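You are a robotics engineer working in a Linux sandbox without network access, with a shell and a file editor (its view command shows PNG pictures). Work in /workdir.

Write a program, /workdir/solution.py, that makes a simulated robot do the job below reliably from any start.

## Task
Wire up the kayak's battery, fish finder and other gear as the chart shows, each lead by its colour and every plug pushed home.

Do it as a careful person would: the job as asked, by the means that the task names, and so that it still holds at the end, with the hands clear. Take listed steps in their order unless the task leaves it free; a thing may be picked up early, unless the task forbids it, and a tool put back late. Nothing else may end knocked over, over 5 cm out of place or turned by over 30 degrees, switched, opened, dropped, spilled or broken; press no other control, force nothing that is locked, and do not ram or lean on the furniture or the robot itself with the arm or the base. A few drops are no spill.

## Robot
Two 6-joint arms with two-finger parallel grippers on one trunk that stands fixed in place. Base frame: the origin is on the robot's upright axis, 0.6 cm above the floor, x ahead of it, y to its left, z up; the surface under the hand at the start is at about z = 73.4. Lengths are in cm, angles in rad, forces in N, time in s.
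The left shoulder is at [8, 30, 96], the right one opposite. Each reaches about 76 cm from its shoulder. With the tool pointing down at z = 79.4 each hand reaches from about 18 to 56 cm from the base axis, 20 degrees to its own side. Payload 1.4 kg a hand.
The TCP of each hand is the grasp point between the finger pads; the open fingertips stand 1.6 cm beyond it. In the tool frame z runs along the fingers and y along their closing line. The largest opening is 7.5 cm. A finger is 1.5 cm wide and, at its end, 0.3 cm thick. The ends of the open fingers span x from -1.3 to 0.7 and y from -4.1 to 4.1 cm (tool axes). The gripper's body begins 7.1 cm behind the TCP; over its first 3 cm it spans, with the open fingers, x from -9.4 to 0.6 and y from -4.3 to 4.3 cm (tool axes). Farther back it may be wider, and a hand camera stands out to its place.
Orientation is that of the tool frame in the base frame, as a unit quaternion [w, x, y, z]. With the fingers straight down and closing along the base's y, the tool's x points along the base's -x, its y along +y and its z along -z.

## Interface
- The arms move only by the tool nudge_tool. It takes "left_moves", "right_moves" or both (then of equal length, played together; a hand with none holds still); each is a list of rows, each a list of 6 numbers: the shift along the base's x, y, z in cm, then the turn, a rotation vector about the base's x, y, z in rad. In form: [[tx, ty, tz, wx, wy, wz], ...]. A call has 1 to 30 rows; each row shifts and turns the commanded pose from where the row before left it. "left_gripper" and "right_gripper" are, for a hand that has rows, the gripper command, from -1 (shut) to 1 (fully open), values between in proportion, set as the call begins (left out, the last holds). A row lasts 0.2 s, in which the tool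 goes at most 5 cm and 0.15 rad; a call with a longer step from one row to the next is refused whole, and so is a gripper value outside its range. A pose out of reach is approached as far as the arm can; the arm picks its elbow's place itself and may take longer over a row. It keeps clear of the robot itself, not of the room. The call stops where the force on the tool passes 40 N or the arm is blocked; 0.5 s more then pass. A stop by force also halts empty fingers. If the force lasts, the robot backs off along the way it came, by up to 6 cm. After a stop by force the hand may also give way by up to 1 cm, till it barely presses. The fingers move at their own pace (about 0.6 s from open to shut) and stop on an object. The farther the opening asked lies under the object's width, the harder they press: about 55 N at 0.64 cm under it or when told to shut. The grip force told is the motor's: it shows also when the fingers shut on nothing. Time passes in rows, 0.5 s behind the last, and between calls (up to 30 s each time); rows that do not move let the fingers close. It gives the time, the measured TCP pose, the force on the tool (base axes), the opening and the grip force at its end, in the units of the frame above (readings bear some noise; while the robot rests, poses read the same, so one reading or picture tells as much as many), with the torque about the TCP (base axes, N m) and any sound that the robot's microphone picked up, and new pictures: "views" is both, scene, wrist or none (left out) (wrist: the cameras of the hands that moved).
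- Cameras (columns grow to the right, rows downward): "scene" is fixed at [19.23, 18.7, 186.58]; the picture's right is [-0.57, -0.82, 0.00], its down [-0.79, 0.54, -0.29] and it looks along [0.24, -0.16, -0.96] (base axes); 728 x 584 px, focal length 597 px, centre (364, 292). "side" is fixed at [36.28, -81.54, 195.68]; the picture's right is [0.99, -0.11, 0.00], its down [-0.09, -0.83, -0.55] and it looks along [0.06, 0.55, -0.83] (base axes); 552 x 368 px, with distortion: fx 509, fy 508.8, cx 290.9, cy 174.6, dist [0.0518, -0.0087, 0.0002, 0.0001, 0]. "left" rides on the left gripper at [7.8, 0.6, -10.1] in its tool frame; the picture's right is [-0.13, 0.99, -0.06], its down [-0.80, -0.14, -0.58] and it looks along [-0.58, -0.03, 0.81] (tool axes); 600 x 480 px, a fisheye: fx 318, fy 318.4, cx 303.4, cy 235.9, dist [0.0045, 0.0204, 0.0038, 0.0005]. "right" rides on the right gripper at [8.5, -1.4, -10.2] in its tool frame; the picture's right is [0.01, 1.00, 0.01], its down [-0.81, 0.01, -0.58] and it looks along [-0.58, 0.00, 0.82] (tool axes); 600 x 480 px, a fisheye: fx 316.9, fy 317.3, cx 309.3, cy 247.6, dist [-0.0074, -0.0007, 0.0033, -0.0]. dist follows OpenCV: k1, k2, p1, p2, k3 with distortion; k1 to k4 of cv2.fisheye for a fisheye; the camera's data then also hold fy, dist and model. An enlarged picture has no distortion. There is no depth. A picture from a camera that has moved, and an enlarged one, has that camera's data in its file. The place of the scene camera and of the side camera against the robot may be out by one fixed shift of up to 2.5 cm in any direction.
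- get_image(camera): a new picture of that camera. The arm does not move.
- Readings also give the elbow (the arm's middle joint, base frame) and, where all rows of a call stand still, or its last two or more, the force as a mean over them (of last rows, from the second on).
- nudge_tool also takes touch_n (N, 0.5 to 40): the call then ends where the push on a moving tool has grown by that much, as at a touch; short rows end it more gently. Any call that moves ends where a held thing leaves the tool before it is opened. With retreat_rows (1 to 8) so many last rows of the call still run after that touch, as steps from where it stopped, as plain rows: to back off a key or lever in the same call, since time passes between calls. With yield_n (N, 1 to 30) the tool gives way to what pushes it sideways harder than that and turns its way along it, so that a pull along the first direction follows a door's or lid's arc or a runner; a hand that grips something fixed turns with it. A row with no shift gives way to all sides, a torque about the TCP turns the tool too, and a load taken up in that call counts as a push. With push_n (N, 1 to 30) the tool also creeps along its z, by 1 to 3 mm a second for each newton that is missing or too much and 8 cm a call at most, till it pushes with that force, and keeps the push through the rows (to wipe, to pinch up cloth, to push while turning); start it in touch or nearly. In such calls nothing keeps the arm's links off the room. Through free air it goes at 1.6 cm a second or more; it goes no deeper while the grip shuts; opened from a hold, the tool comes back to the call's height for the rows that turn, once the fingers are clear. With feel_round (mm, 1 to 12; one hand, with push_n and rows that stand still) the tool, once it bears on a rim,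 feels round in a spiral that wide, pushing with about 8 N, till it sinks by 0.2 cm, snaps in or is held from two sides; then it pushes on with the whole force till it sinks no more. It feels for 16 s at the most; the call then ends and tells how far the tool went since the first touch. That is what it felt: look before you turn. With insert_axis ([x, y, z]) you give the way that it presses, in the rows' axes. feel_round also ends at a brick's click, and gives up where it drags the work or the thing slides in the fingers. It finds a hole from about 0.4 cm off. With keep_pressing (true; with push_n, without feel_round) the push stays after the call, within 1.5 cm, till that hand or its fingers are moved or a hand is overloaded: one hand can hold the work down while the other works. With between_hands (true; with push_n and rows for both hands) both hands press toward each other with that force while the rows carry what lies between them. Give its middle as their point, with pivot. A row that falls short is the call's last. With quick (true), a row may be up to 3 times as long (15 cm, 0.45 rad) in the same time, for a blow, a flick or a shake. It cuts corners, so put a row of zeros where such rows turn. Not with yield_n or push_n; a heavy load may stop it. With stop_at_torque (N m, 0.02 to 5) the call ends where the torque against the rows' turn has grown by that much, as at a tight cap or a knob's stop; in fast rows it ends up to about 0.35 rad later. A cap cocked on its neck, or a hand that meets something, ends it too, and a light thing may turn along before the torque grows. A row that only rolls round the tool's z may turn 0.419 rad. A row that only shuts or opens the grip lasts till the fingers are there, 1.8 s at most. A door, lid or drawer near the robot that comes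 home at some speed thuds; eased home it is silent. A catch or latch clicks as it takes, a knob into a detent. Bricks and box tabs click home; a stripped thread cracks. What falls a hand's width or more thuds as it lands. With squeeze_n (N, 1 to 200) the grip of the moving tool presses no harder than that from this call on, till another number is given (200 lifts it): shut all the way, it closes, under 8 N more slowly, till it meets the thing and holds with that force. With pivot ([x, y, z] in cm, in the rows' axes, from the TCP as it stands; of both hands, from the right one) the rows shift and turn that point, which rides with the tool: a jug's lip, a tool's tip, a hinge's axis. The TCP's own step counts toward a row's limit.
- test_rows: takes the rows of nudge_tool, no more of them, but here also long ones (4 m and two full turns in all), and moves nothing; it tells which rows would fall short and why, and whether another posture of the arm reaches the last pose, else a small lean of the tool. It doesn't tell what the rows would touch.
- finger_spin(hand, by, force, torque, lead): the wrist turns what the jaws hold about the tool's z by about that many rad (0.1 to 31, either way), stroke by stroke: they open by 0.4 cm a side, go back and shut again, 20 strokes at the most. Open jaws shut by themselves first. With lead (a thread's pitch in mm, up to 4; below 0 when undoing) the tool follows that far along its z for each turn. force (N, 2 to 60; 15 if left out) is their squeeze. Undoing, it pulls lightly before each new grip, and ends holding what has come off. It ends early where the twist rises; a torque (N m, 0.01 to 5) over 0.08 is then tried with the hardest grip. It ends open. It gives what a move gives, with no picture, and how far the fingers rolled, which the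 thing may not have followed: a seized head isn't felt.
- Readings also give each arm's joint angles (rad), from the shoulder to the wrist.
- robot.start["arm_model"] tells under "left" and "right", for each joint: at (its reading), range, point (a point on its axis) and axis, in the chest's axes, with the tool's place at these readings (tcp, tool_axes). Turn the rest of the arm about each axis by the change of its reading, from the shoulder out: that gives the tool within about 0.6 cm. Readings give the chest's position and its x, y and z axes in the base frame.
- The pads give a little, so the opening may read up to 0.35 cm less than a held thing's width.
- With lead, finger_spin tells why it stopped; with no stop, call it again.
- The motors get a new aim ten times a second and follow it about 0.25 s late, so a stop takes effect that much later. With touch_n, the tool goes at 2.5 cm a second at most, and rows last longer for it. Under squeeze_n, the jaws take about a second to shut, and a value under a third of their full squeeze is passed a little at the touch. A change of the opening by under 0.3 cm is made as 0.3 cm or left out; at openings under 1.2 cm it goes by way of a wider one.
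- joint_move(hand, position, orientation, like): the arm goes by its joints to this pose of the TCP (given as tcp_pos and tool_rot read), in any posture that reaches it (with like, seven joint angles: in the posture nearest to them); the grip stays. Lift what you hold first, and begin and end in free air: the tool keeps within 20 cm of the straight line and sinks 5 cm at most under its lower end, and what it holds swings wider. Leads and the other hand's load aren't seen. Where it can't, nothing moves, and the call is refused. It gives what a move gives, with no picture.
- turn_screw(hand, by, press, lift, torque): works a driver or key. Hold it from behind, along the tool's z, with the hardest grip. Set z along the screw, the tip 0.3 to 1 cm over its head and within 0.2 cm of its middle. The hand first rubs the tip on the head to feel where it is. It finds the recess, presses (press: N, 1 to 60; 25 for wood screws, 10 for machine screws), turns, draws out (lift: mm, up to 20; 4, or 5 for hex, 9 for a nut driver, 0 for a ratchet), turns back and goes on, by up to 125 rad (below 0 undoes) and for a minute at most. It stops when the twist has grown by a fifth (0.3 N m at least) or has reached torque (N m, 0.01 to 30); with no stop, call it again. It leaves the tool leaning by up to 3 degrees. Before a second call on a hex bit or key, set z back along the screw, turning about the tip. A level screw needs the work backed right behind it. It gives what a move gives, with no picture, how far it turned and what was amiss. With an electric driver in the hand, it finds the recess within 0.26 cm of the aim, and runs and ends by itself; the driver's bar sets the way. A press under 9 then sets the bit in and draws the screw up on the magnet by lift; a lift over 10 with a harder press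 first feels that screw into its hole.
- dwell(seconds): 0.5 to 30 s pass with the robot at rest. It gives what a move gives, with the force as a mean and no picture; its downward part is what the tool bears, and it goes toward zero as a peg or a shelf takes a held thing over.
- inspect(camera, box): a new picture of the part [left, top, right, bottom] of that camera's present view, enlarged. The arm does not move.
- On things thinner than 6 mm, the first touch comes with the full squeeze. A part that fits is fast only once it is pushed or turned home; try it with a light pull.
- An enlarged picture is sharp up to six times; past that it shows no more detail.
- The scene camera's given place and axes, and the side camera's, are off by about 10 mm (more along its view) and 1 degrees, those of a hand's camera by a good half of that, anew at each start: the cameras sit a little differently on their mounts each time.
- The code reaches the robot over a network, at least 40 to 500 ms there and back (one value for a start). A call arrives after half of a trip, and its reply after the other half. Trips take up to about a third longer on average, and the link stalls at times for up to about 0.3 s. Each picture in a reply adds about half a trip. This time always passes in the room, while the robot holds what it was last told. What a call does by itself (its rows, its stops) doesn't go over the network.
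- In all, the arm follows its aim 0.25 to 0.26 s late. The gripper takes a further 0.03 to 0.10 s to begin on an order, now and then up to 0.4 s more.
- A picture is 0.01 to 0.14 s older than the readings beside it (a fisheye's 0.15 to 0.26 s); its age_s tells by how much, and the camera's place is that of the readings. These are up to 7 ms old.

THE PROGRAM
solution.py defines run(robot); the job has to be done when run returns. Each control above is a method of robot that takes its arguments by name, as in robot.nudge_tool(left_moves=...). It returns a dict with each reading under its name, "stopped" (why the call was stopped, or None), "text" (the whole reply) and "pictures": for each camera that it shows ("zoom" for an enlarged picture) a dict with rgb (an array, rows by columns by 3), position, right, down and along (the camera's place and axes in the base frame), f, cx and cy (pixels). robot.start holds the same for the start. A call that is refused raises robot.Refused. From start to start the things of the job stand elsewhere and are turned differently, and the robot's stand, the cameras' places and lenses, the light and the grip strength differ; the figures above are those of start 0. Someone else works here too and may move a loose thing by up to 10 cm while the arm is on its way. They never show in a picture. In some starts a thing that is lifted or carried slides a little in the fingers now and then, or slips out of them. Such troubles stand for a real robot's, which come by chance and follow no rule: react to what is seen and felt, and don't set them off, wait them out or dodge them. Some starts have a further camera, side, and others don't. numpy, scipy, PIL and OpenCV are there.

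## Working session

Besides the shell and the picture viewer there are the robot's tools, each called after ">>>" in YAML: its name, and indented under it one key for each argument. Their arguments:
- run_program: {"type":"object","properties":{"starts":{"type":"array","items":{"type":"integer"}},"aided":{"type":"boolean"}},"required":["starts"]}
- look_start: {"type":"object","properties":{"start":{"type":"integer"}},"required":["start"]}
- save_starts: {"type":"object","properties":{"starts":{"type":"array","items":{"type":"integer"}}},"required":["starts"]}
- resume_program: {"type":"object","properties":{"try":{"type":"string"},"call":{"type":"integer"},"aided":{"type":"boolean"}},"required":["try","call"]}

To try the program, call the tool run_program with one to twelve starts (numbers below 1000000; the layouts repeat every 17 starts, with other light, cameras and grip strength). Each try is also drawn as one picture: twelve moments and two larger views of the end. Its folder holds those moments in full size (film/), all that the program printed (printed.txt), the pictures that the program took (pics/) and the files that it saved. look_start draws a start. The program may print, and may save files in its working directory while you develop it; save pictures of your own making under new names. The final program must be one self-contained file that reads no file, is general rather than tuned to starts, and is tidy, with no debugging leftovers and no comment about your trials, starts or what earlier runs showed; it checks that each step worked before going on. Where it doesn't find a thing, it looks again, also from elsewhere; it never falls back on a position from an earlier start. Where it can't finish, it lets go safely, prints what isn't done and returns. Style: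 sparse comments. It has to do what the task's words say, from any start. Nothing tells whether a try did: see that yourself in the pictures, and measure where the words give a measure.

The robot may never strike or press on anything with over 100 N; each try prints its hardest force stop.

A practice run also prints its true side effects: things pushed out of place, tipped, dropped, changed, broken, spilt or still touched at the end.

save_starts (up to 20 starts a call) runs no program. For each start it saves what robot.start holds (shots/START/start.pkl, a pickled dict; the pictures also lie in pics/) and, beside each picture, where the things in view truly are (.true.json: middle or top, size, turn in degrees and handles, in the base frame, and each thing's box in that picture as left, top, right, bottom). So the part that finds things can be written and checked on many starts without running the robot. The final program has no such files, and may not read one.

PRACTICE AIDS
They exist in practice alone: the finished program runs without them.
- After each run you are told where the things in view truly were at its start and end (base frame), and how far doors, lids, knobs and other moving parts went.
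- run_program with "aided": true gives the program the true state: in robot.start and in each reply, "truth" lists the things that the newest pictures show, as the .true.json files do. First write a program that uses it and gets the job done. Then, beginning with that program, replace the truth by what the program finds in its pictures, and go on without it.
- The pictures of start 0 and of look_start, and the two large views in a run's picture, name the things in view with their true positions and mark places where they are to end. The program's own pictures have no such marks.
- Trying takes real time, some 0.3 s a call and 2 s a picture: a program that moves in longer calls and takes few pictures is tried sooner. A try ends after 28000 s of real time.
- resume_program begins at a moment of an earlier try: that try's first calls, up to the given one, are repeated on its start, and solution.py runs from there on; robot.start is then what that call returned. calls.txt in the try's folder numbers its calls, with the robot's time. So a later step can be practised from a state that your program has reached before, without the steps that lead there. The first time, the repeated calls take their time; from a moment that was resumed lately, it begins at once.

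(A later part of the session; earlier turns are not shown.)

View /workdir/tmp/a.jpg

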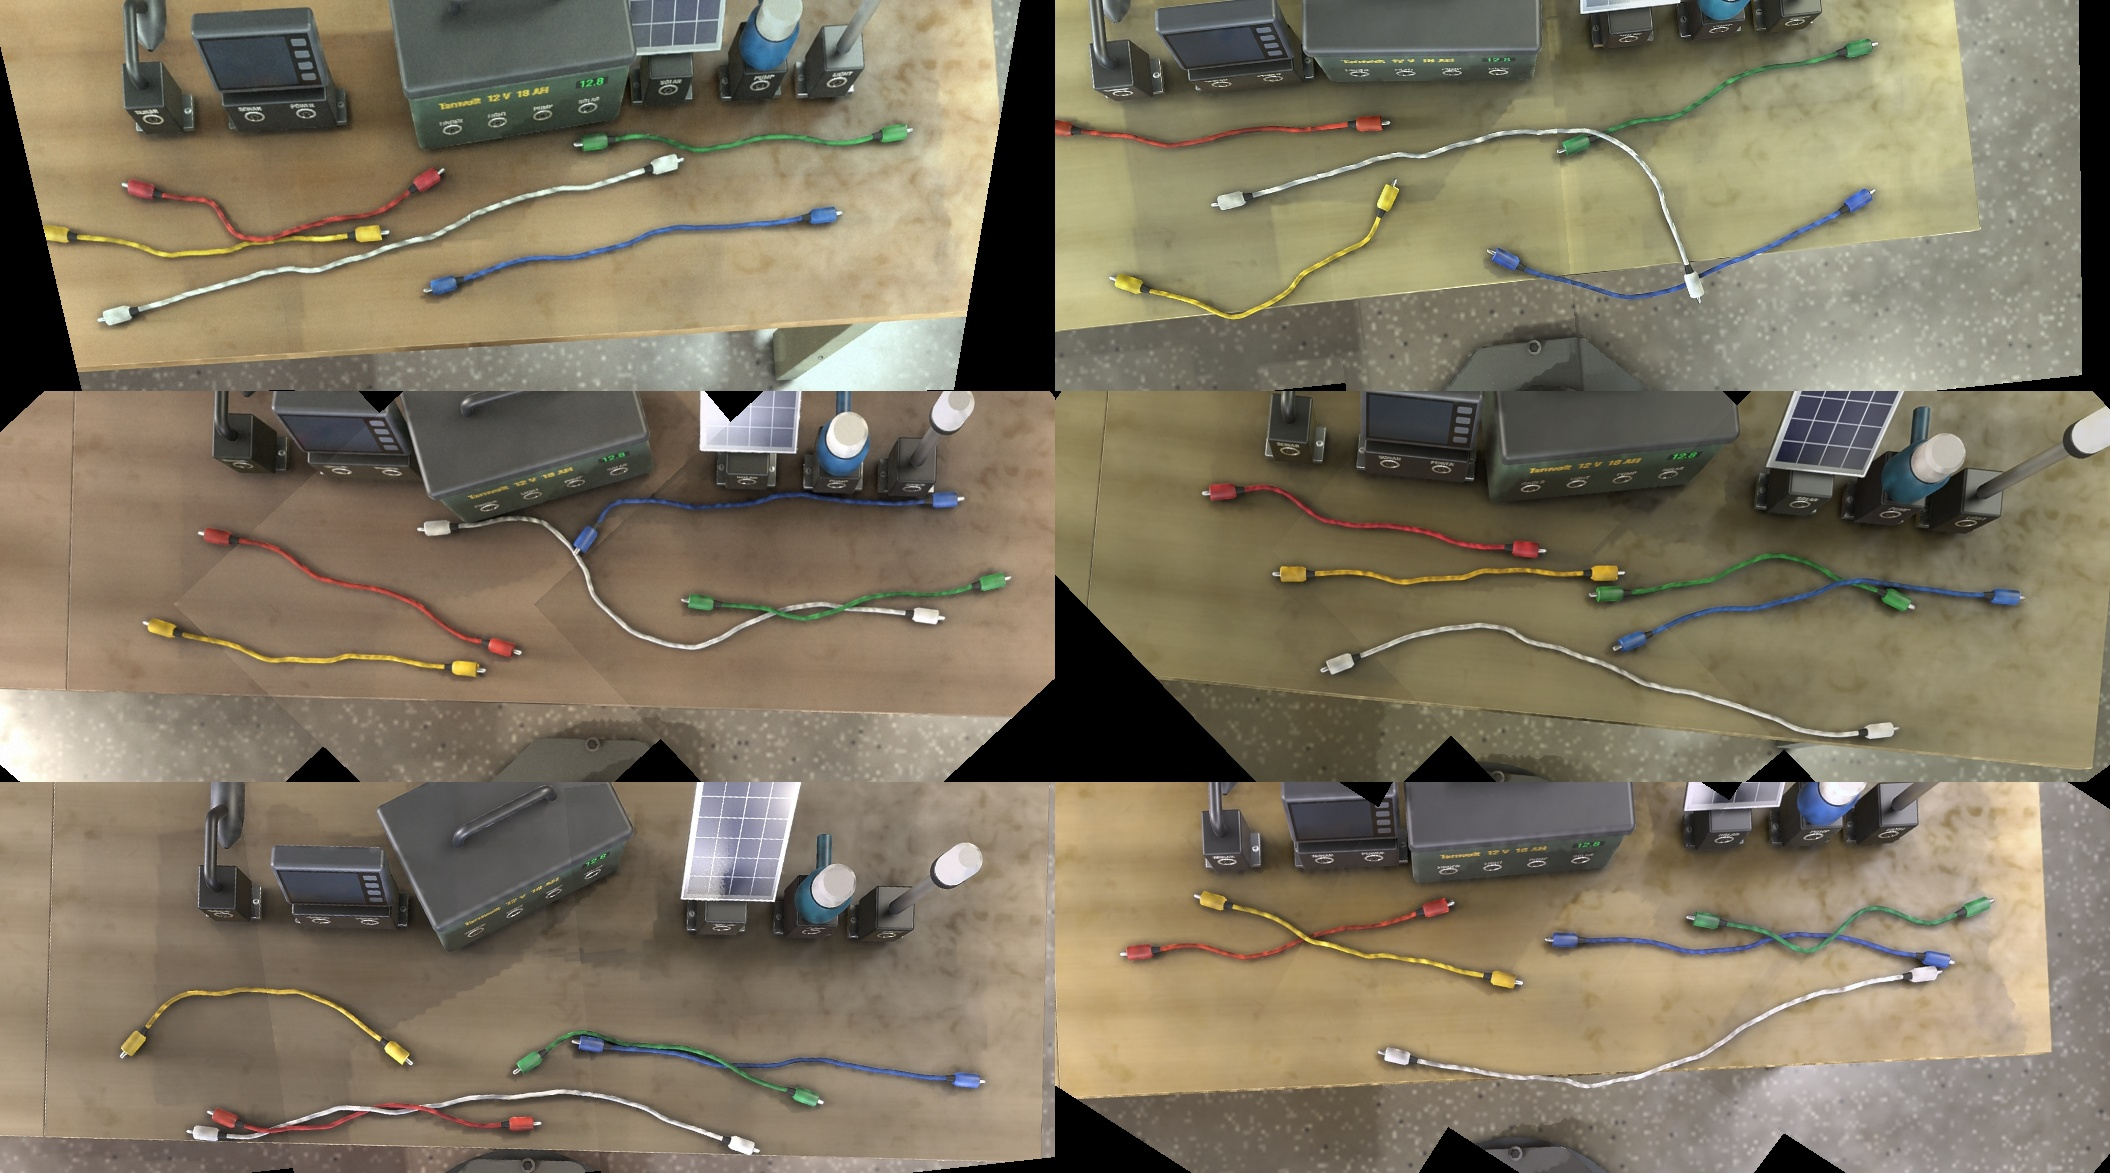

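```bash
cd /workdir && ls && ls src runs && cat src/p1_core.py
```

```text
lib.py
mont.py
pics
runs
shots
solution.py
src
start0
tmp
runs:
002_start0
003_start1000
003_start17
003_start18
003_start22
003_start32
003_start54321
004_start0
005_start0
005_start12
005_start3
006_start0
007_start16
008_start34
008_start35
008_start36
008_start37
008_start38
008_start39
008_start40
008_start41
008_start42
009_start43
009_start44
009_start45
009_start46
009_start47
009_start48
009_start49
009_start50

src:
dev_base.py
dev_survey.py
fit.py
p1_core.py
p2_rig.py
p3_ports.py
sfm.py
x0.py
"""Wires the kayak's gear as its chart shows. Lengths are in cm, in the base frame."""
import itertools

import cv2
import numpy as np
from scipy import ndimage, sparse
from scipy.optimize import least_squares, linear_sum_assignment
from scipy.sparse.csgraph import connected_components
from scipy.spatial.transform import Rotation

UP = np.array([0.0, 0.0, 1.0])
JOINTS = [0, 1, 3, 4, 5, 6]
JOINT_PLAY = np.radians([0.35, 0.65, 0.7, 0.6, 0.5, 0.45])
CALIBRATION_SPREAD = np.r_[np.radians([1.3, 0.4, 0.3, 2.5, 1.3, 2.5]), [0.4] * 3, [0.009] * 3]


class Trouble(Exception):
    """A step did not work."""


# ---------------------------------------------------------------- geometry

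def norm(v):
    return np.linalg.norm(v, axis=-1)


def unit(v):
    v = np.asarray(v, float)
    return v / (np.linalg.norm(v, axis=-1, keepdims=True) + 1e-12)


def turn(vector):
    return cv2.Rodrigues(np.asarray(vector, float))[0]


def turn_vector(matrix):
    return Rotation.from_matrix(matrix).as_rotvec()


def skew(v):
    return np.cross(np.eye(3), v[..., None, :])


def frame(position, axes):
    pose = np.eye(4)
    pose[:3, :3], pose[:3, 3] = axes, position
    return pose


def place(pose, points):
    return np.asarray(points, float) @ pose[:3, :3].T + pose[:3, 3]


def shifted(pose, shift):
    return frame(pose[:3, 3] + shift, pose[:3, :3])


def step_between(a, b):
    return np.r_[b[:3, 3] - a[:3, 3], turn_vector(b[:3, :3] @ a[:3, :3].T)]


def stepped(pose, step):
    return frame(pose[:3, 3] + step[:3], turn(step[3:]) @ pose[:3, :3])


def heading(yaw, rise=0.0):
    yaw, rise = np.radians([yaw, rise])
    return np.array([np.cos(yaw) * np.cos(rise), np.sin(yaw) * np.cos(rise), np.sin(rise)])


def yaw_of(v):
    return np.degrees(np.arctan2(v[1], v[0]))


def rise_of(v):
    return np.degrees(np.arcsin(np.clip(unit(v)[2], -1, 1)))


def angle_between(a, b):
    return np.degrees(np.arccos(np.clip(unit(a) @ unit(b), -1, 1)))


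def tool_pose(position, yaw, lean):
    """Fingers down, leant forward by lean and headed along yaw (degrees)."""
    axes = turn(UP * np.radians(yaw)) @ turn([0, -np.radians(lean), 0]) @ np.diag([-1.0, 1, -1])
    return frame(position, axes)


def meeting_point(origins, directions, weights=1.0):
    across = np.eye(3) - directions[:, :, None] * directions[:, None]
    across = across * np.reshape(weights, (-1, 1, 1))
    return np.linalg.lstsq(across.sum(0), np.einsum('nij,nj->i', across, origins), rcond=None)[0]


def camera_pose(picture):
    axes = np.c_[picture['right'], picture['down'], picture['along']]
    return frame(picture['position'], Rotation.from_matrix(axes).as_matrix())


class View:
    """A picture with its lens and its best known pose."""

    def __init__(self, picture, arm=None):
        self.rgb = np.ascontiguousarray(picture['rgb'], np.uint8)
        self.size = np.array(self.rgb.shape[1::-1])
        self.focal = np.array([picture['f'], picture.get('fy', picture['f'])])
        self.centre = np.array([picture['cx'], picture['cy']]) - 0.5
        self.fisheye = picture.get('model') == 'fisheye'
        self.dist = np.asarray(picture.get('dist', [0, 0]), float)[:4 if self.fisheye else 2]
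        self.pose = camera_pose(picture)
        self.arm = arm
        if arm:
            self.joints = arm.nearest_joints(self.pose @ np.linalg.inv(arm.mount), arm.joints)
            self.pose = arm.camera_at(self.joints)

    @property
    def origin(self):
        return self.pose[:3, 3]

    @property
    def grey(self):
        return cv2.cvtColor(self.rgb, cv2.COLOR_RGB2GRAY)

    def _stretch(self, r):
        return 1 + sum(k * r ** (2 * i + 2) for i, k in enumerate(self.dist))

    def project(self, points):
        local = (np.asarray(points, float) - self.origin) @ self.pose[:3, :3]
        off = norm(local[..., :2]) + 1e-12
        r = np.arctan2(off, local[..., 2]) if self.fisheye else off / np.maximum(local[..., 2], 1e-3)
        r = r * self._stretch(np.minimum(r, 1.3))
        return local[..., :2] * (r / off)[..., None] * self.focal + self.centre

    def rays(self, pixels):
        flat = (np.asarray(pixels, float) - self.centre) / self.focal
        r = seen = norm(flat) + 1e-12
        for _ in range(10):
            r = seen / self._stretch(r)
        if self.fisheye:
            r = np.tan(np.minimum(r, 1.5))
        local = np.concatenate([flat * (r / seen)[..., None], np.ones(r.shape + (1,))], -1)
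        return unit(local) @ self.pose[:3, :3].T

    def on_level(self, pixels, z):
        rays = self.rays(pixels)
        return self.origin + rays * ((z - self.origin[2]) / np.minimum(rays[..., 2:], -1e-3))

    def shows(self, points, margin=0):
        pixels = self.project(points)
        return np.all((pixels >= margin) & (pixels < self.size - 1 - margin), -1)

    def pixels_per_cm(self, point):
        across = unit(np.cross(point - self.origin, self.pose[:3, 2] + 1e-6))
        return norm(self.project(point + 0.1 * across) - self.project(point)) * 10

    def sample(self, points, image=None):
        pixels = self.project(points).astype(np.float32)
        return cv2.remap(self.rgb if image is None else image, pixels, None, cv2.INTER_LINEAR,
                         borderMode=cv2.BORDER_REPLICATE)


# ---------------------------------------------------------------- arms

class Arm:
    """One arm's kinematics. Joint angles are those the motors read; poses are true unless named read."""

    def __init__(self, start, name):
        model = start['arm_model'][name]
        chest = frame(start['chest position'], np.array(start['chest axes']).T)
        self.name = name
        self.side = 1 if name == 'left' else -1
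        self.home = np.array(model['at'])[JOINTS]
        self.limits = np.array(model['range'])[JOINTS].T
        self.points = place(chest, model['point'])[JOINTS]
        self.axes = unit(np.array(model['axis'])[JOINTS] @ chest[:3, :3].T)
        self.tool = chest @ frame(model['tcp'], Rotation.from_matrix(np.array(model['tool_axes']).T).as_matrix())
        self.mount = np.linalg.inv(self.tool) @ camera_pose(start['pictures'][name])
        self.errors = np.zeros(12)  # joint offsets, then the camera's shift and turn on its mount
        self.joints = self.home
        self.read(start)
        self.command = self.chain(self.joints)[0]

    def read(self, reply):
        w, x, y, z = reply[self.name + '_tool_rot']
        pose = frame(reply[self.name + '_tcp_pos'], Rotation.from_quat([x, y, z, w]).as_matrix())
        self.joints = self.nearest_joints(pose, np.array(reply[self.name + '_joint angles'])[JOINTS])
        self.force = np.array(reply[self.name + '_force'])
        self.opening = reply[self.name + '_grip_width']

    def chain(self, joints):
        """The tool's pose and each joint's point and axis."""
        axes, shift, points, spins = np.eye(3), np.zeros(3), [], []
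        for point, axis, angle in zip(self.points, self.axes, joints - self.home):
            points.append(axes @ point + shift)
            spins.append(axes @ axis)
            axes = axes @ turn(axis * angle)
            shift = points[-1] - axes @ point
        return frame(shift, axes) @ self.tool, np.array(points), np.array(spins)

    def jacobian(self, joints, at=None):
        pose, points, spins = self.chain(joints)
        return np.r_[np.cross(spins, (pose[:3, 3] if at is None else at) - points).T, spins.T]

    def nearest_joints(self, read_pose, joints):
        weight = np.array([0.05] * 3 + [1.0] * 3)
        for _ in range(25):
            pose, points, spins = self.chain(joints)
            miss = step_between(pose, read_pose) * weight
            if np.abs(miss).max() < 2e-5:
                break
            slope = np.c_[np.cross(spins, pose[:3, 3] - points), spins] * weight
            change = np.linalg.solve(slope @ slope.T + 1e-4 * np.eye(6), slope @ miss)
            joints = joints + change / max(1, np.abs(change).max() / 0.5)
        return joints

    def bend(self, joints):
        """How far the links lie from the motors' readings: offsets, and sag under their weight."""
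        pose, points, spins = self.chain(joints)
        centres = np.array([points[0], (points[1] + points[2]) / 2, (points[2] + points[3]) / 2,
                            points[4], points[5], points[5] + 4 * pose[:3, 2]])
        weights = np.triu(np.tile([0, 14.4, 9.6, 4.6, 3.9, 5.9], (6, 1)))
        levers = (weights @ centres - weights.sum(1)[:, None] * points) / 100
        torque = np.sum(spins * np.cross(levers, -UP), 1)
        sag = np.array([0, 0.045, 0.04, 0.25, 0, 0]) * torque
        sag[4] = 0.2 * np.tanh(torque[4] / 0.1)
        return self.errors[:6] + np.radians(sag)

    def pose_at(self, joints):
        return self.chain(joints + self.bend(joints))[0]

    @property
    def pose(self):
        return self.pose_at(self.joints)

    @property
    def camera(self):
        """The camera's pose in the tool frame."""
        return stepped(self.mount, self.errors[6:])

    def camera_at(self, joints):
        return self.pose_at(joints) @ self.camera

    def joints_for(self, pose, near=None, margin=0.03):
        """The readings at which the tool truly is at this pose, or None if it is out of reach."""
        if near is None:
            bearing = yaw_of(place(pose, [-4.4, 0, -16]) - self.points[0])
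            twist = (yaw_of(pose[:3, 1]) - 90 - bearing + 180) % 360 - 180
            near = np.array([np.radians(bearing) * self.axes[0, 2], 0.3, 2.1, 0.3, np.pi / 2,
                             np.radians(twist) * self.axes[5, 2]])
        links = self.nearest_joints(pose, near)
        if np.abs(self.chain(links)[0] - pose).max() > 0.01:
            return None
        joints = links - self.bend(links)
        return joints if np.all((joints > self.limits[0] + margin) & (joints < self.limits[1] - margin)) else None


# ---------------------------------------------------------------- self-calibration

def feature_tracks(views):
    """Features of the room seen in three views or more: (view, track, ray in the camera) per sighting."""
    sift = cv2.SIFT_create(1500, contrastThreshold=0.02)
    rays, marks = [], []
    for view in views:
        stack = np.array([v.grey for v in views if v.arm is view.arm])
        room = cv2.erode((np.percentile(stack, 85, axis=0) > 90).astype(np.uint8), np.ones((9, 9)))
        points, found = sift.detectAndCompute(view.grey, room)
        if found is None:
            points, found = [], np.zeros((0, 128), np.float32)
        pixels = np.reshape([p.pt for p in points], (-1, 2)) - 0.25
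        rays.append(view.rays(pixels) @ view.pose[:3, :3])
        marks.append(np.sqrt(found / found.sum(1, keepdims=True)))
    first = np.cumsum([0] + [len(r) for r in rays])
    links = [np.zeros((0, 2), int)]
    for a, b in itertools.combinations(range(len(views)), 2):
        if min(len(rays[a]), len(rays[b])) < 20:
            continue
        likeness = marks[a] @ marks[b].T
        i, j = np.arange(len(likeness)), likeness.argmax(1)
        keep, best = likeness.argmax(0)[j] == i, likeness[i, j]
        likeness[i, j] = 0
        keep &= 1 - best < 0.55 * (1 - likeness.max(1))
        keep &= norm(rays[a] - rays[b][j]) > (0.02 if views[a].arm is views[b].arm else 0)
        i, j = i[keep], j[keep]
        if len(i) >= 14:
            flat = [r[:, :2] / r[:, 2:] for r in (rays[a][i], rays[b][j])]
            agree = cv2.findEssentialMat(*flat, np.eye(3), cv2.RANSAC, 0.999, 0.004)[1]
            if agree is not None and agree.sum() >= 14:
                links.append(np.c_[i + first[a], j + first[b]][agree.ravel() > 0])
    links = np.concatenate(links)
    graph = sparse.coo_matrix((np.ones(len(links)), links.T), shape=(first[-1],) * 2)
    track = connected_components(graph, directed=False)[1]
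    seen_in = np.repeat(np.arange(len(views)), np.diff(first))
    spread = np.bincount(np.unique(np.c_[track, seen_in], axis=0)[:, 0])
    keep = ((spread >= 3) & (np.bincount(track) <= spread * 1.2))[track]
    return seen_in[keep], np.unique(track[keep], return_inverse=True)[1], np.concatenate(rays)[keep]


def calibrate(arms, views):
    """Bundle adjustment of both arms' joint offsets and camera mounts. Gives the agreeing sightings per arm."""
    seen_in, track, rays = feature_tracks(views)
    if len(track) < 100:
        return [0, 0]
    count, marks = len(views), track.max() + 1
    own = [slice(0, 12) if v.arm is arms[0] else slice(12, 24) for v in views]
    state = np.r_[arms[0].errors, arms[1].errors, np.zeros(6 * count)]
    prior = np.r_[CALIBRATION_SPREAD, CALIBRATION_SPREAD, np.tile([0.06] * 3 + [0.002] * 3, count)] ** -2

    def sightings():
        arms[0].errors, arms[1].errors = state[:12].copy(), state[12:24].copy()
        for view, wobble in zip(views, state[24:].reshape(-1, 6)):
            view.pose = stepped(view.arm.camera_at(view.joints), wobble)
        poses = np.array([v.pose for v in views])[seen_in]
        return poses[:, :3, 3], np.einsum('nij,nj->ni', poses[:, :3, :3], rays)

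    def rough_points(origins, directions):
        lead = np.unique(track, return_index=True)[1]
        trials = origins[lead] + directions[lead] * np.geomspace(10, 500, 60)[:, None, None]
        cost = [np.bincount(track, norm(unit(t[track] - origins) - directions)) for t in trials]
        return trials[np.argmin(cost, 0), np.arange(marks)]

    def blocks(values, index):
        return sparse.bsr_matrix((values, index, np.arange(len(index) + 1)),
                                 shape=(3 * len(index), values.shape[2] * (count if index is seen_in else marks)))

    for k in range(40):
        origins, directions = sightings()
        if k in (0, 8):
            points = rough_points(origins, directions)
        reach = norm(points[track] - origins)
        towards = unit(points[track] - origins)
        miss = towards - directions
        weight = 500 / np.hypot(1, norm(miss) / max(0.0015, 0.05 * 0.8 ** k))[:, None, None]
        slope = (np.eye(3) - towards[:, :, None] * towards[:, None]) / reach[:, None, None] * weight
        by_point = blocks(slope, track)
        by_view = blocks(np.concatenate([-slope, skew(directions) * weight], 2), seen_in)
        spread = np.c_[np.zeros((6 * count, 24)), np.eye(6 * count)]
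        for i, view in enumerate(views):
            links = view.joints + view.arm.bend(view.joints)
            on_mount = np.kron(np.eye(2), view.arm.chain(links)[0][:3, :3])
            spread[6 * i:6 * i + 6, own[i]] = np.c_[view.arm.jacobian(links, view.origin), on_mount]
        far = np.bincount(track, reach) / np.bincount(track)
        inverse = (by_point.T @ by_point + sparse.diags(np.repeat(10 / far ** 2, 3))).tobsr((3, 3))
        inverse.data = np.linalg.inv(inverse.data)
        mixed, residual = by_view.T @ by_point, (miss * weight[:, 0]).ravel()
        reduced = (by_view.T @ by_view - mixed @ inverse @ mixed.T).toarray()
        pull = by_view.T @ residual - mixed @ (inverse @ (by_point.T @ residual))
        change = -np.linalg.solve(spread.T @ reduced @ spread + np.diag(prior), spread.T @ pull + prior * state)
        moves = -(inverse @ (by_point.T @ residual + mixed.T @ (spread @ change))).reshape(-1, 3)
        points = points + moves / np.maximum(1, norm(moves) / (0.3 * far))[:, None]
        state += change
    sightings()
    agreeing = np.bincount(seen_in[norm(miss) < 0.004], minlength=count)
    return [sum(n for n, v in zip(agreeing, views) if v.arm is arm) for arm in arms]
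```

```bash
cd /workdir && cat src/p2_rig.py src/p3_ports.py src/dev_base.py src/dev_survey.py lib.py mont.py
```

```text
# ---------------------------------------------------------------- moving and looking

def straight_path(arm, joints, goal, pace=3.0):
    """Joint angles along the straight line to a pose, or None if the arm cannot follow it."""
    start = arm.pose_at(joints)
    step = step_between(start, goal)
    count = max(1, int(np.ceil(max(norm(step[:3]) / pace, norm(step[3:]) / 0.12))))
    path = []
    for k in range(1, count + 1):
        following = arm.joints_for(stepped(start, step * k / count), joints, margin=0.01)
        if following is None or np.abs(following - joints).max() > 0.45:
            return None
        joints = following
        path.append(joints)
    return path


def joint_path(arm, joints, goal):
    step = step_between(arm.chain(joints)[0], arm.chain(goal)[0])
    count = max(1, int(np.ceil(max(np.abs(goal - joints).max() / 0.1, norm(step[:3]) / 2.5))))
    return list(np.linspace(joints, goal, count + 1)[1:])


class Rig:
    """The robot's controls, in calibrated terms."""

    def __init__(self, robot):
        self.robot = robot
        self.arms = [Arm(robot.start, 'left'), Arm(robot.start, 'right')]

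    def other(self, arm):
        return self.arms[arm is self.arms[0]]

    def follow(self, paths, opening=None, **options):
        """Plays {arm: joint path}. Gives the last reply; its 'stopped' tells if a path was cut short."""
        aims = {}
        for arm, path in paths.items():
            aims[arm] = [arm.command]
            for joints in path:
                last = aims[arm][-1]
                step = step_between(last, arm.chain(joints)[0])
                parts = int(max(norm(step[:3]) / 4.5, norm(step[3:]) / 0.145)) + 1
                aims[arm] += [stepped(last, step * (k + 1) / parts) for k in range(parts)]
            if opening is not None:
                options[arm.name + '_gripper'] = float(np.clip(opening / 3.75 - 1, -1, 1))
        length = max(len(poses) for poses in aims.values())
        for poses in aims.values():
            poses += poses[-1:] * (length - len(poses))
        for first in range(0, length - 1, 30):
            part = {arm: poses[first:first + 31] for arm, poses in aims.items()}
            lag = {arm: step_between(arm.chain(arm.joints)[0], arm.command) for arm in part}
            rows = {arm.name + '_moves': [step_between(a, b).tolist() for a, b in zip(poses, poses[1:])]
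                    for arm, poses in part.items()}
            reply = dict(self.robot.nudge_tool(**rows, **options))
            for arm in self.arms:
                arm.read(reply)
            if 'short' in reply['text'] and not reply['stopped']:
                reply['stopped'] = 'fell short'
            for arm, poses in part.items():
                arm.command = poses[-1]
                if reply['stopped']:
                    arm.command = stepped(arm.chain(arm.joints)[0], lag[arm] * (norm(lag[arm][:3]) < 1))
            if reply['stopped']:
                break
        return reply

    def line(self, arm, goal, pace=3.0, **options):
        path = straight_path(arm, arm.joints, goal, pace)
        if path is None:
            raise Trouble('a pose is out of reach')
        return self.follow({arm: path}, **options)

    def settle(self, arm, goal, within=0.08, tries=5):
        """Works the joints through their friction until the tool rests at the goal."""
        target = arm.joints_for(goal, arm.joints, margin=0)
        if target is None:
            raise Trouble('a pose is out of reach')
        extra = np.zeros(6)
        for _ in range(tries):
            miss = step_between(arm.pose, goal)
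            if norm(miss[:3]) < within and norm(miss[3:]) < 0.012:
                break
            lack = target - arm.joints
            self.follow({arm: [target + JOINT_PLAY * np.tanh(lack / 0.0026) + extra] * 2 + [target]})
            rest = target - arm.joints
            extra = np.where(rest * lack > 0, extra + 0.7 * rest, 0).clip(-0.01, 0.01)

    def grip(self, arm, opening, **options):
        held = arm.nearest_joints(arm.command, arm.joints)
        return self.follow({arm: [held] * 3}, opening, **options)

    def look(self, arm):
        return View(self.robot.get_image(camera=arm.name)['pictures'][arm.name], arm)

    def lens(self, arm=None):
        """What a camera would see now, without a new picture."""
        view = View(self.robot.start['pictures'][arm.name if arm else 'scene'])
        if arm:
            view.pose = arm.camera_at(arm.joints)
        return view

    def zoom(self, arm, point, radius):
        """An enlarged picture round a point, from a hand's camera or (arm None) the scene's."""
        lens = self.lens(arm)
        half = np.clip(radius * lens.pixels_per_cm(point), 45, lens.size[1] / 2)
        middle = np.clip(lens.project(point), half, lens.size - half)
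        box = [int(round(v)) for v in np.r_[middle - half, middle + half]]
        return View(self.robot.inspect(camera=arm.name if arm else 'scene', box=box)['pictures']['zoom'], arm)


# ---------------------------------------------------------------- ports

RING_RADIUS = 0.88


def ring_sightings(view):
    """Rough places of bright rings with a dark inside, ranged by their size."""
    grey = cv2.resize(view.grey, None, fx=2, fy=2, interpolation=cv2.INTER_CUBIC)
    ridges = cv2.morphologyEx(cv2.GaussianBlur(grey, (0, 0), 1), cv2.MORPH_TOPHAT, np.ones((13, 13)))
    found = []
    for level in (70, 45, 28, 16):
        outlines, tree = cv2.findContours((ridges > level).astype(np.uint8), cv2.RETR_CCOMP, cv2.CHAIN_APPROX_NONE)
        for outline, link in zip(outlines, tree[0] if outlines else []):
            if link[3] < 0 or not 24 < len(outline) < 260:
                continue
            middle, sides, _ = cv2.fitEllipse(outline)
            if min(sides) < 0.35 * max(sides) or abs(cv2.contourArea(outline) / np.prod(sides) - 0.78) > 0.04:
                continue
            ray = view.rays((np.array(middle) - 0.5) / 2)
            point = view.origin + ray * view.pixels_per_cm(view.origin + ray * 30) * 30 * 1.5 / (max(sides) / 2)
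            if all(norm(unit(p - view.origin) - ray) > 0.01 for p in found):
                found.append(point)
    return found


def find_rings(views):
    """Places where ring sightings from several views meet."""
    seen = [(k, p) for k, view in enumerate(views) for p in ring_sightings(view)]
    seen = [(k, p) for k, p in seen if 28 < p[0] < 85 and 66 < p[2] < 88]
    if len(seen) < 3:
        return []
    source, guesses = (np.array(column) for column in zip(*seen))
    origins = np.array([views[k].origin for k in source])
    rays, ranges = unit(guesses - origins), norm(guesses - origins)

    def agreeing(point):
        reach = np.sum((point - origins) * rays, 1)
        return (norm(point - origins - rays * reach[:, None]) < 0.25) & (np.abs(reach / ranges - 1) < 0.22)

    votes = []
    for a, b in itertools.combinations(range(len(seen)), 2):
        if norm(guesses[a] - guesses[b]) < 9 and rays[a] @ rays[b] < 0.985:
            vote = agreeing(meeting_point(origins[[a, b]], rays[[a, b]]))
            if vote[a] and vote[b]:
                votes.append(vote)
    votes, rings = np.reshape(votes, (-1, len(seen))), []
    while len(votes) and votes.sum(1).max() >= 3:
        best = votes[votes.sum(1).argmax()]
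        rings.append(meeting_point(origins[best], rays[best]))
        votes = votes & ~best
    return rings


def face_grid(centre, inward, across, heights):
    """Points on an upright face, as a picture seen from its front."""
    right = np.cross(inward, UP)
    return centre + across[None, :, None] * right + heights[:, None, None] * UP


def sight_ring(view, centre, inward, radius=RING_RADIUS, leeway=0.8):
    """Where on its face a view shows a ring: (point, radius, visible share), or None."""
    cell = 0.04
    span = np.arange(-round((leeway + 1.4) / cell), round((leeway + 1.4) / cell) + 1) * cell
    white = cv2.GaussianBlur(view.rgb.min(2).astype(np.float32), (0, 0), max(0.3, 0.02 * view.pixels_per_cm(centre)))
    patch = np.log(view.sample(face_grid(centre, inward, span, span), white) + 12)
    angles = np.linspace(0, 2 * np.pi, 72, endpoint=False)
    spokes = np.c_[np.cos(angles), np.sin(angles)]

    def at(points):
        return cv2.remap(patch, ((points - span[0]) / cell).astype(np.float32), None, cv2.INTER_LINEAR)

    def ridge(middle, r):
        inner, crest, outer = (at(middle + spokes * (r + d)) for d in (-0.24, 0, 0.24))
        return crest - np.maximum(inner, outer)

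    steps = np.arange(-leeway, leeway + 0.01, 0.06)
    trials = np.stack(np.meshgrid(steps, steps), -1).reshape(-1, 1, 2)
    middle = trials[ridge(trials, radius).clip(0, 0.7).sum(1).argmax(), 0]
    radii = radius + np.linspace(-0.22, 0.22, 23)
    strength = ridge(middle, radii[7:-7, None, None]).max(0)
    clear = strength > max(0.2, 0.55 * np.percentile(strength, 90))
    if clear.mean() < 0.2:
        return None
    profile = np.exp(at(middle + spokes * radii[:, None, None]))[:, clear]
    profile = np.maximum(profile - (0.4 * profile.max(0) + 0.6 * profile[[0, -1]].max(0)), 1e-6)
    crest = middle + spokes[clear] * (radii @ profile / profile.sum(0))[:, None]
    fit = least_squares(lambda v: np.r_[norm(crest - v[:2]) - v[2], (v[2] - radius) * (1 if clear.mean() > 0.8 else 9)],
                        np.r_[middle, radius], loss='soft_l1', f_scale=0.02)
    share = np.sum(np.abs(fit.fun[:-1]) < 0.06) / len(spokes)
    if share < 0.2:
        return None
    return face_grid(centre, inward, fit.x[:1], fit.x[1:2])[0, 0], fit.x[2], share


import pickle, sys, types, time, os, glob
np.set_printoptions(precision=2,suppress=True,linewidth=200,legacy='1.25')
_m=types.ModuleType('sol');sys.modules['sol']=_m
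for _k,_v in list(globals().items()):
    if isinstance(_v,type) and _v.__module__ in ('<run_path>','__main__','builtins') and _k[0]!='_':
        _v.__module__='sol';setattr(_m,_k,_v)
import pickle
np.set_printoptions(precision=2,suppress=True,linewidth=200)
SURVEY=[((31,30,93,0,15),)*2,((31,34,90,40,35),)*2,((32,44,88,-35,40),)*2,((33,22,85,0,45),)*2,
 ((33,45,97,10,10),(32,2,86,-10,42)),((35,40,99,-50,50),(33,5,97,-35,20)),((33,25,100,0,40),)*2,((33,5,97,-35,20),(35,40,99,-50,50)),((32,2,86,-10,42),(33,45,97,10,10))]
def run(robot):
    rig=Rig(robot);V=[View(robot.start['pictures'][a.name],a) for a in rig.arms]
    def both(S,joint=False,**kw):
        P={}
        for a,(x,y,z,yaw,l) in zip(rig.arms,S):
            T=tool_pose([x,y*a.side,z],yaw*a.side,l)
            P[a]=joint_path(a,a.joints,a.joints_for(T)) if joint else straight_path(a,a.joints,T)
            P[a]+=P[a][-1:]*2
        r=rig.follow(P,**kw)
        if r['stopped']: print(S,r['text'])
        return r
    for S in SURVEY:
        r=both(S,views='wrist'); V+=[View(r['pictures'][a.name],a) for a in rig.arms]
    print(calibrate(rig.arms,V))
    Z=[];W=[]
    both([(30,28,92,0,0)]*2)
    for a in rig.arms:
        W.append(rig.look(a))
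    both([(16,58,97,70,10)]*2,joint=True)
    S=[rig.zoom(None,np.array([41,y,74.]),23) for y in (38,0,-38)]
    r=robot.get_image(camera='scene')
    pickle.dump(dict(start=robot.start,arms=rig.arms,V=V,W=W,S=S,scene=r),open('D.pkl','wb'))
    print(' '*3000)
import glob as _g
for _f in sorted(_g.glob('/workdir/src/p[0-9]*.py'))+['/workdir/src/dev_base.py']: exec(compile(open(_f).read(),_f,'exec'))
sys.path.insert(0,'/workdir')
from mont import mont
import sys,cv2,numpy as np
def mont(ims,cols,out,size=None):
    ims=[cv2.imread(i) if isinstance(i,str) else i for i in ims]
    if size: ims=[cv2.resize(i,size,interpolation=cv2.INTER_AREA if size[0]<i.shape[1] else cv2.INTER_CUBIC) for i in ims]
    h=max(i.shape[0] for i in ims);w=max(i.shape[1] for i in ims)
    rows=(len(ims)+cols-1)//cols
    M=np.zeros((rows*h,cols*w,3),np.uint8)
    for k,i in enumerate(ims):
        if i.ndim==2: i=np.dstack([i]*3)
        M[k//cols*h:k//cols*h+i.shape[0],k%cols*w:k%cols*w+i.shape[1]]=i
    cv2.imwrite(out,M)
if __name__=='__main__':
    mont(sys.argv[3:],int(sys.argv[2]),sys.argv[1])
```

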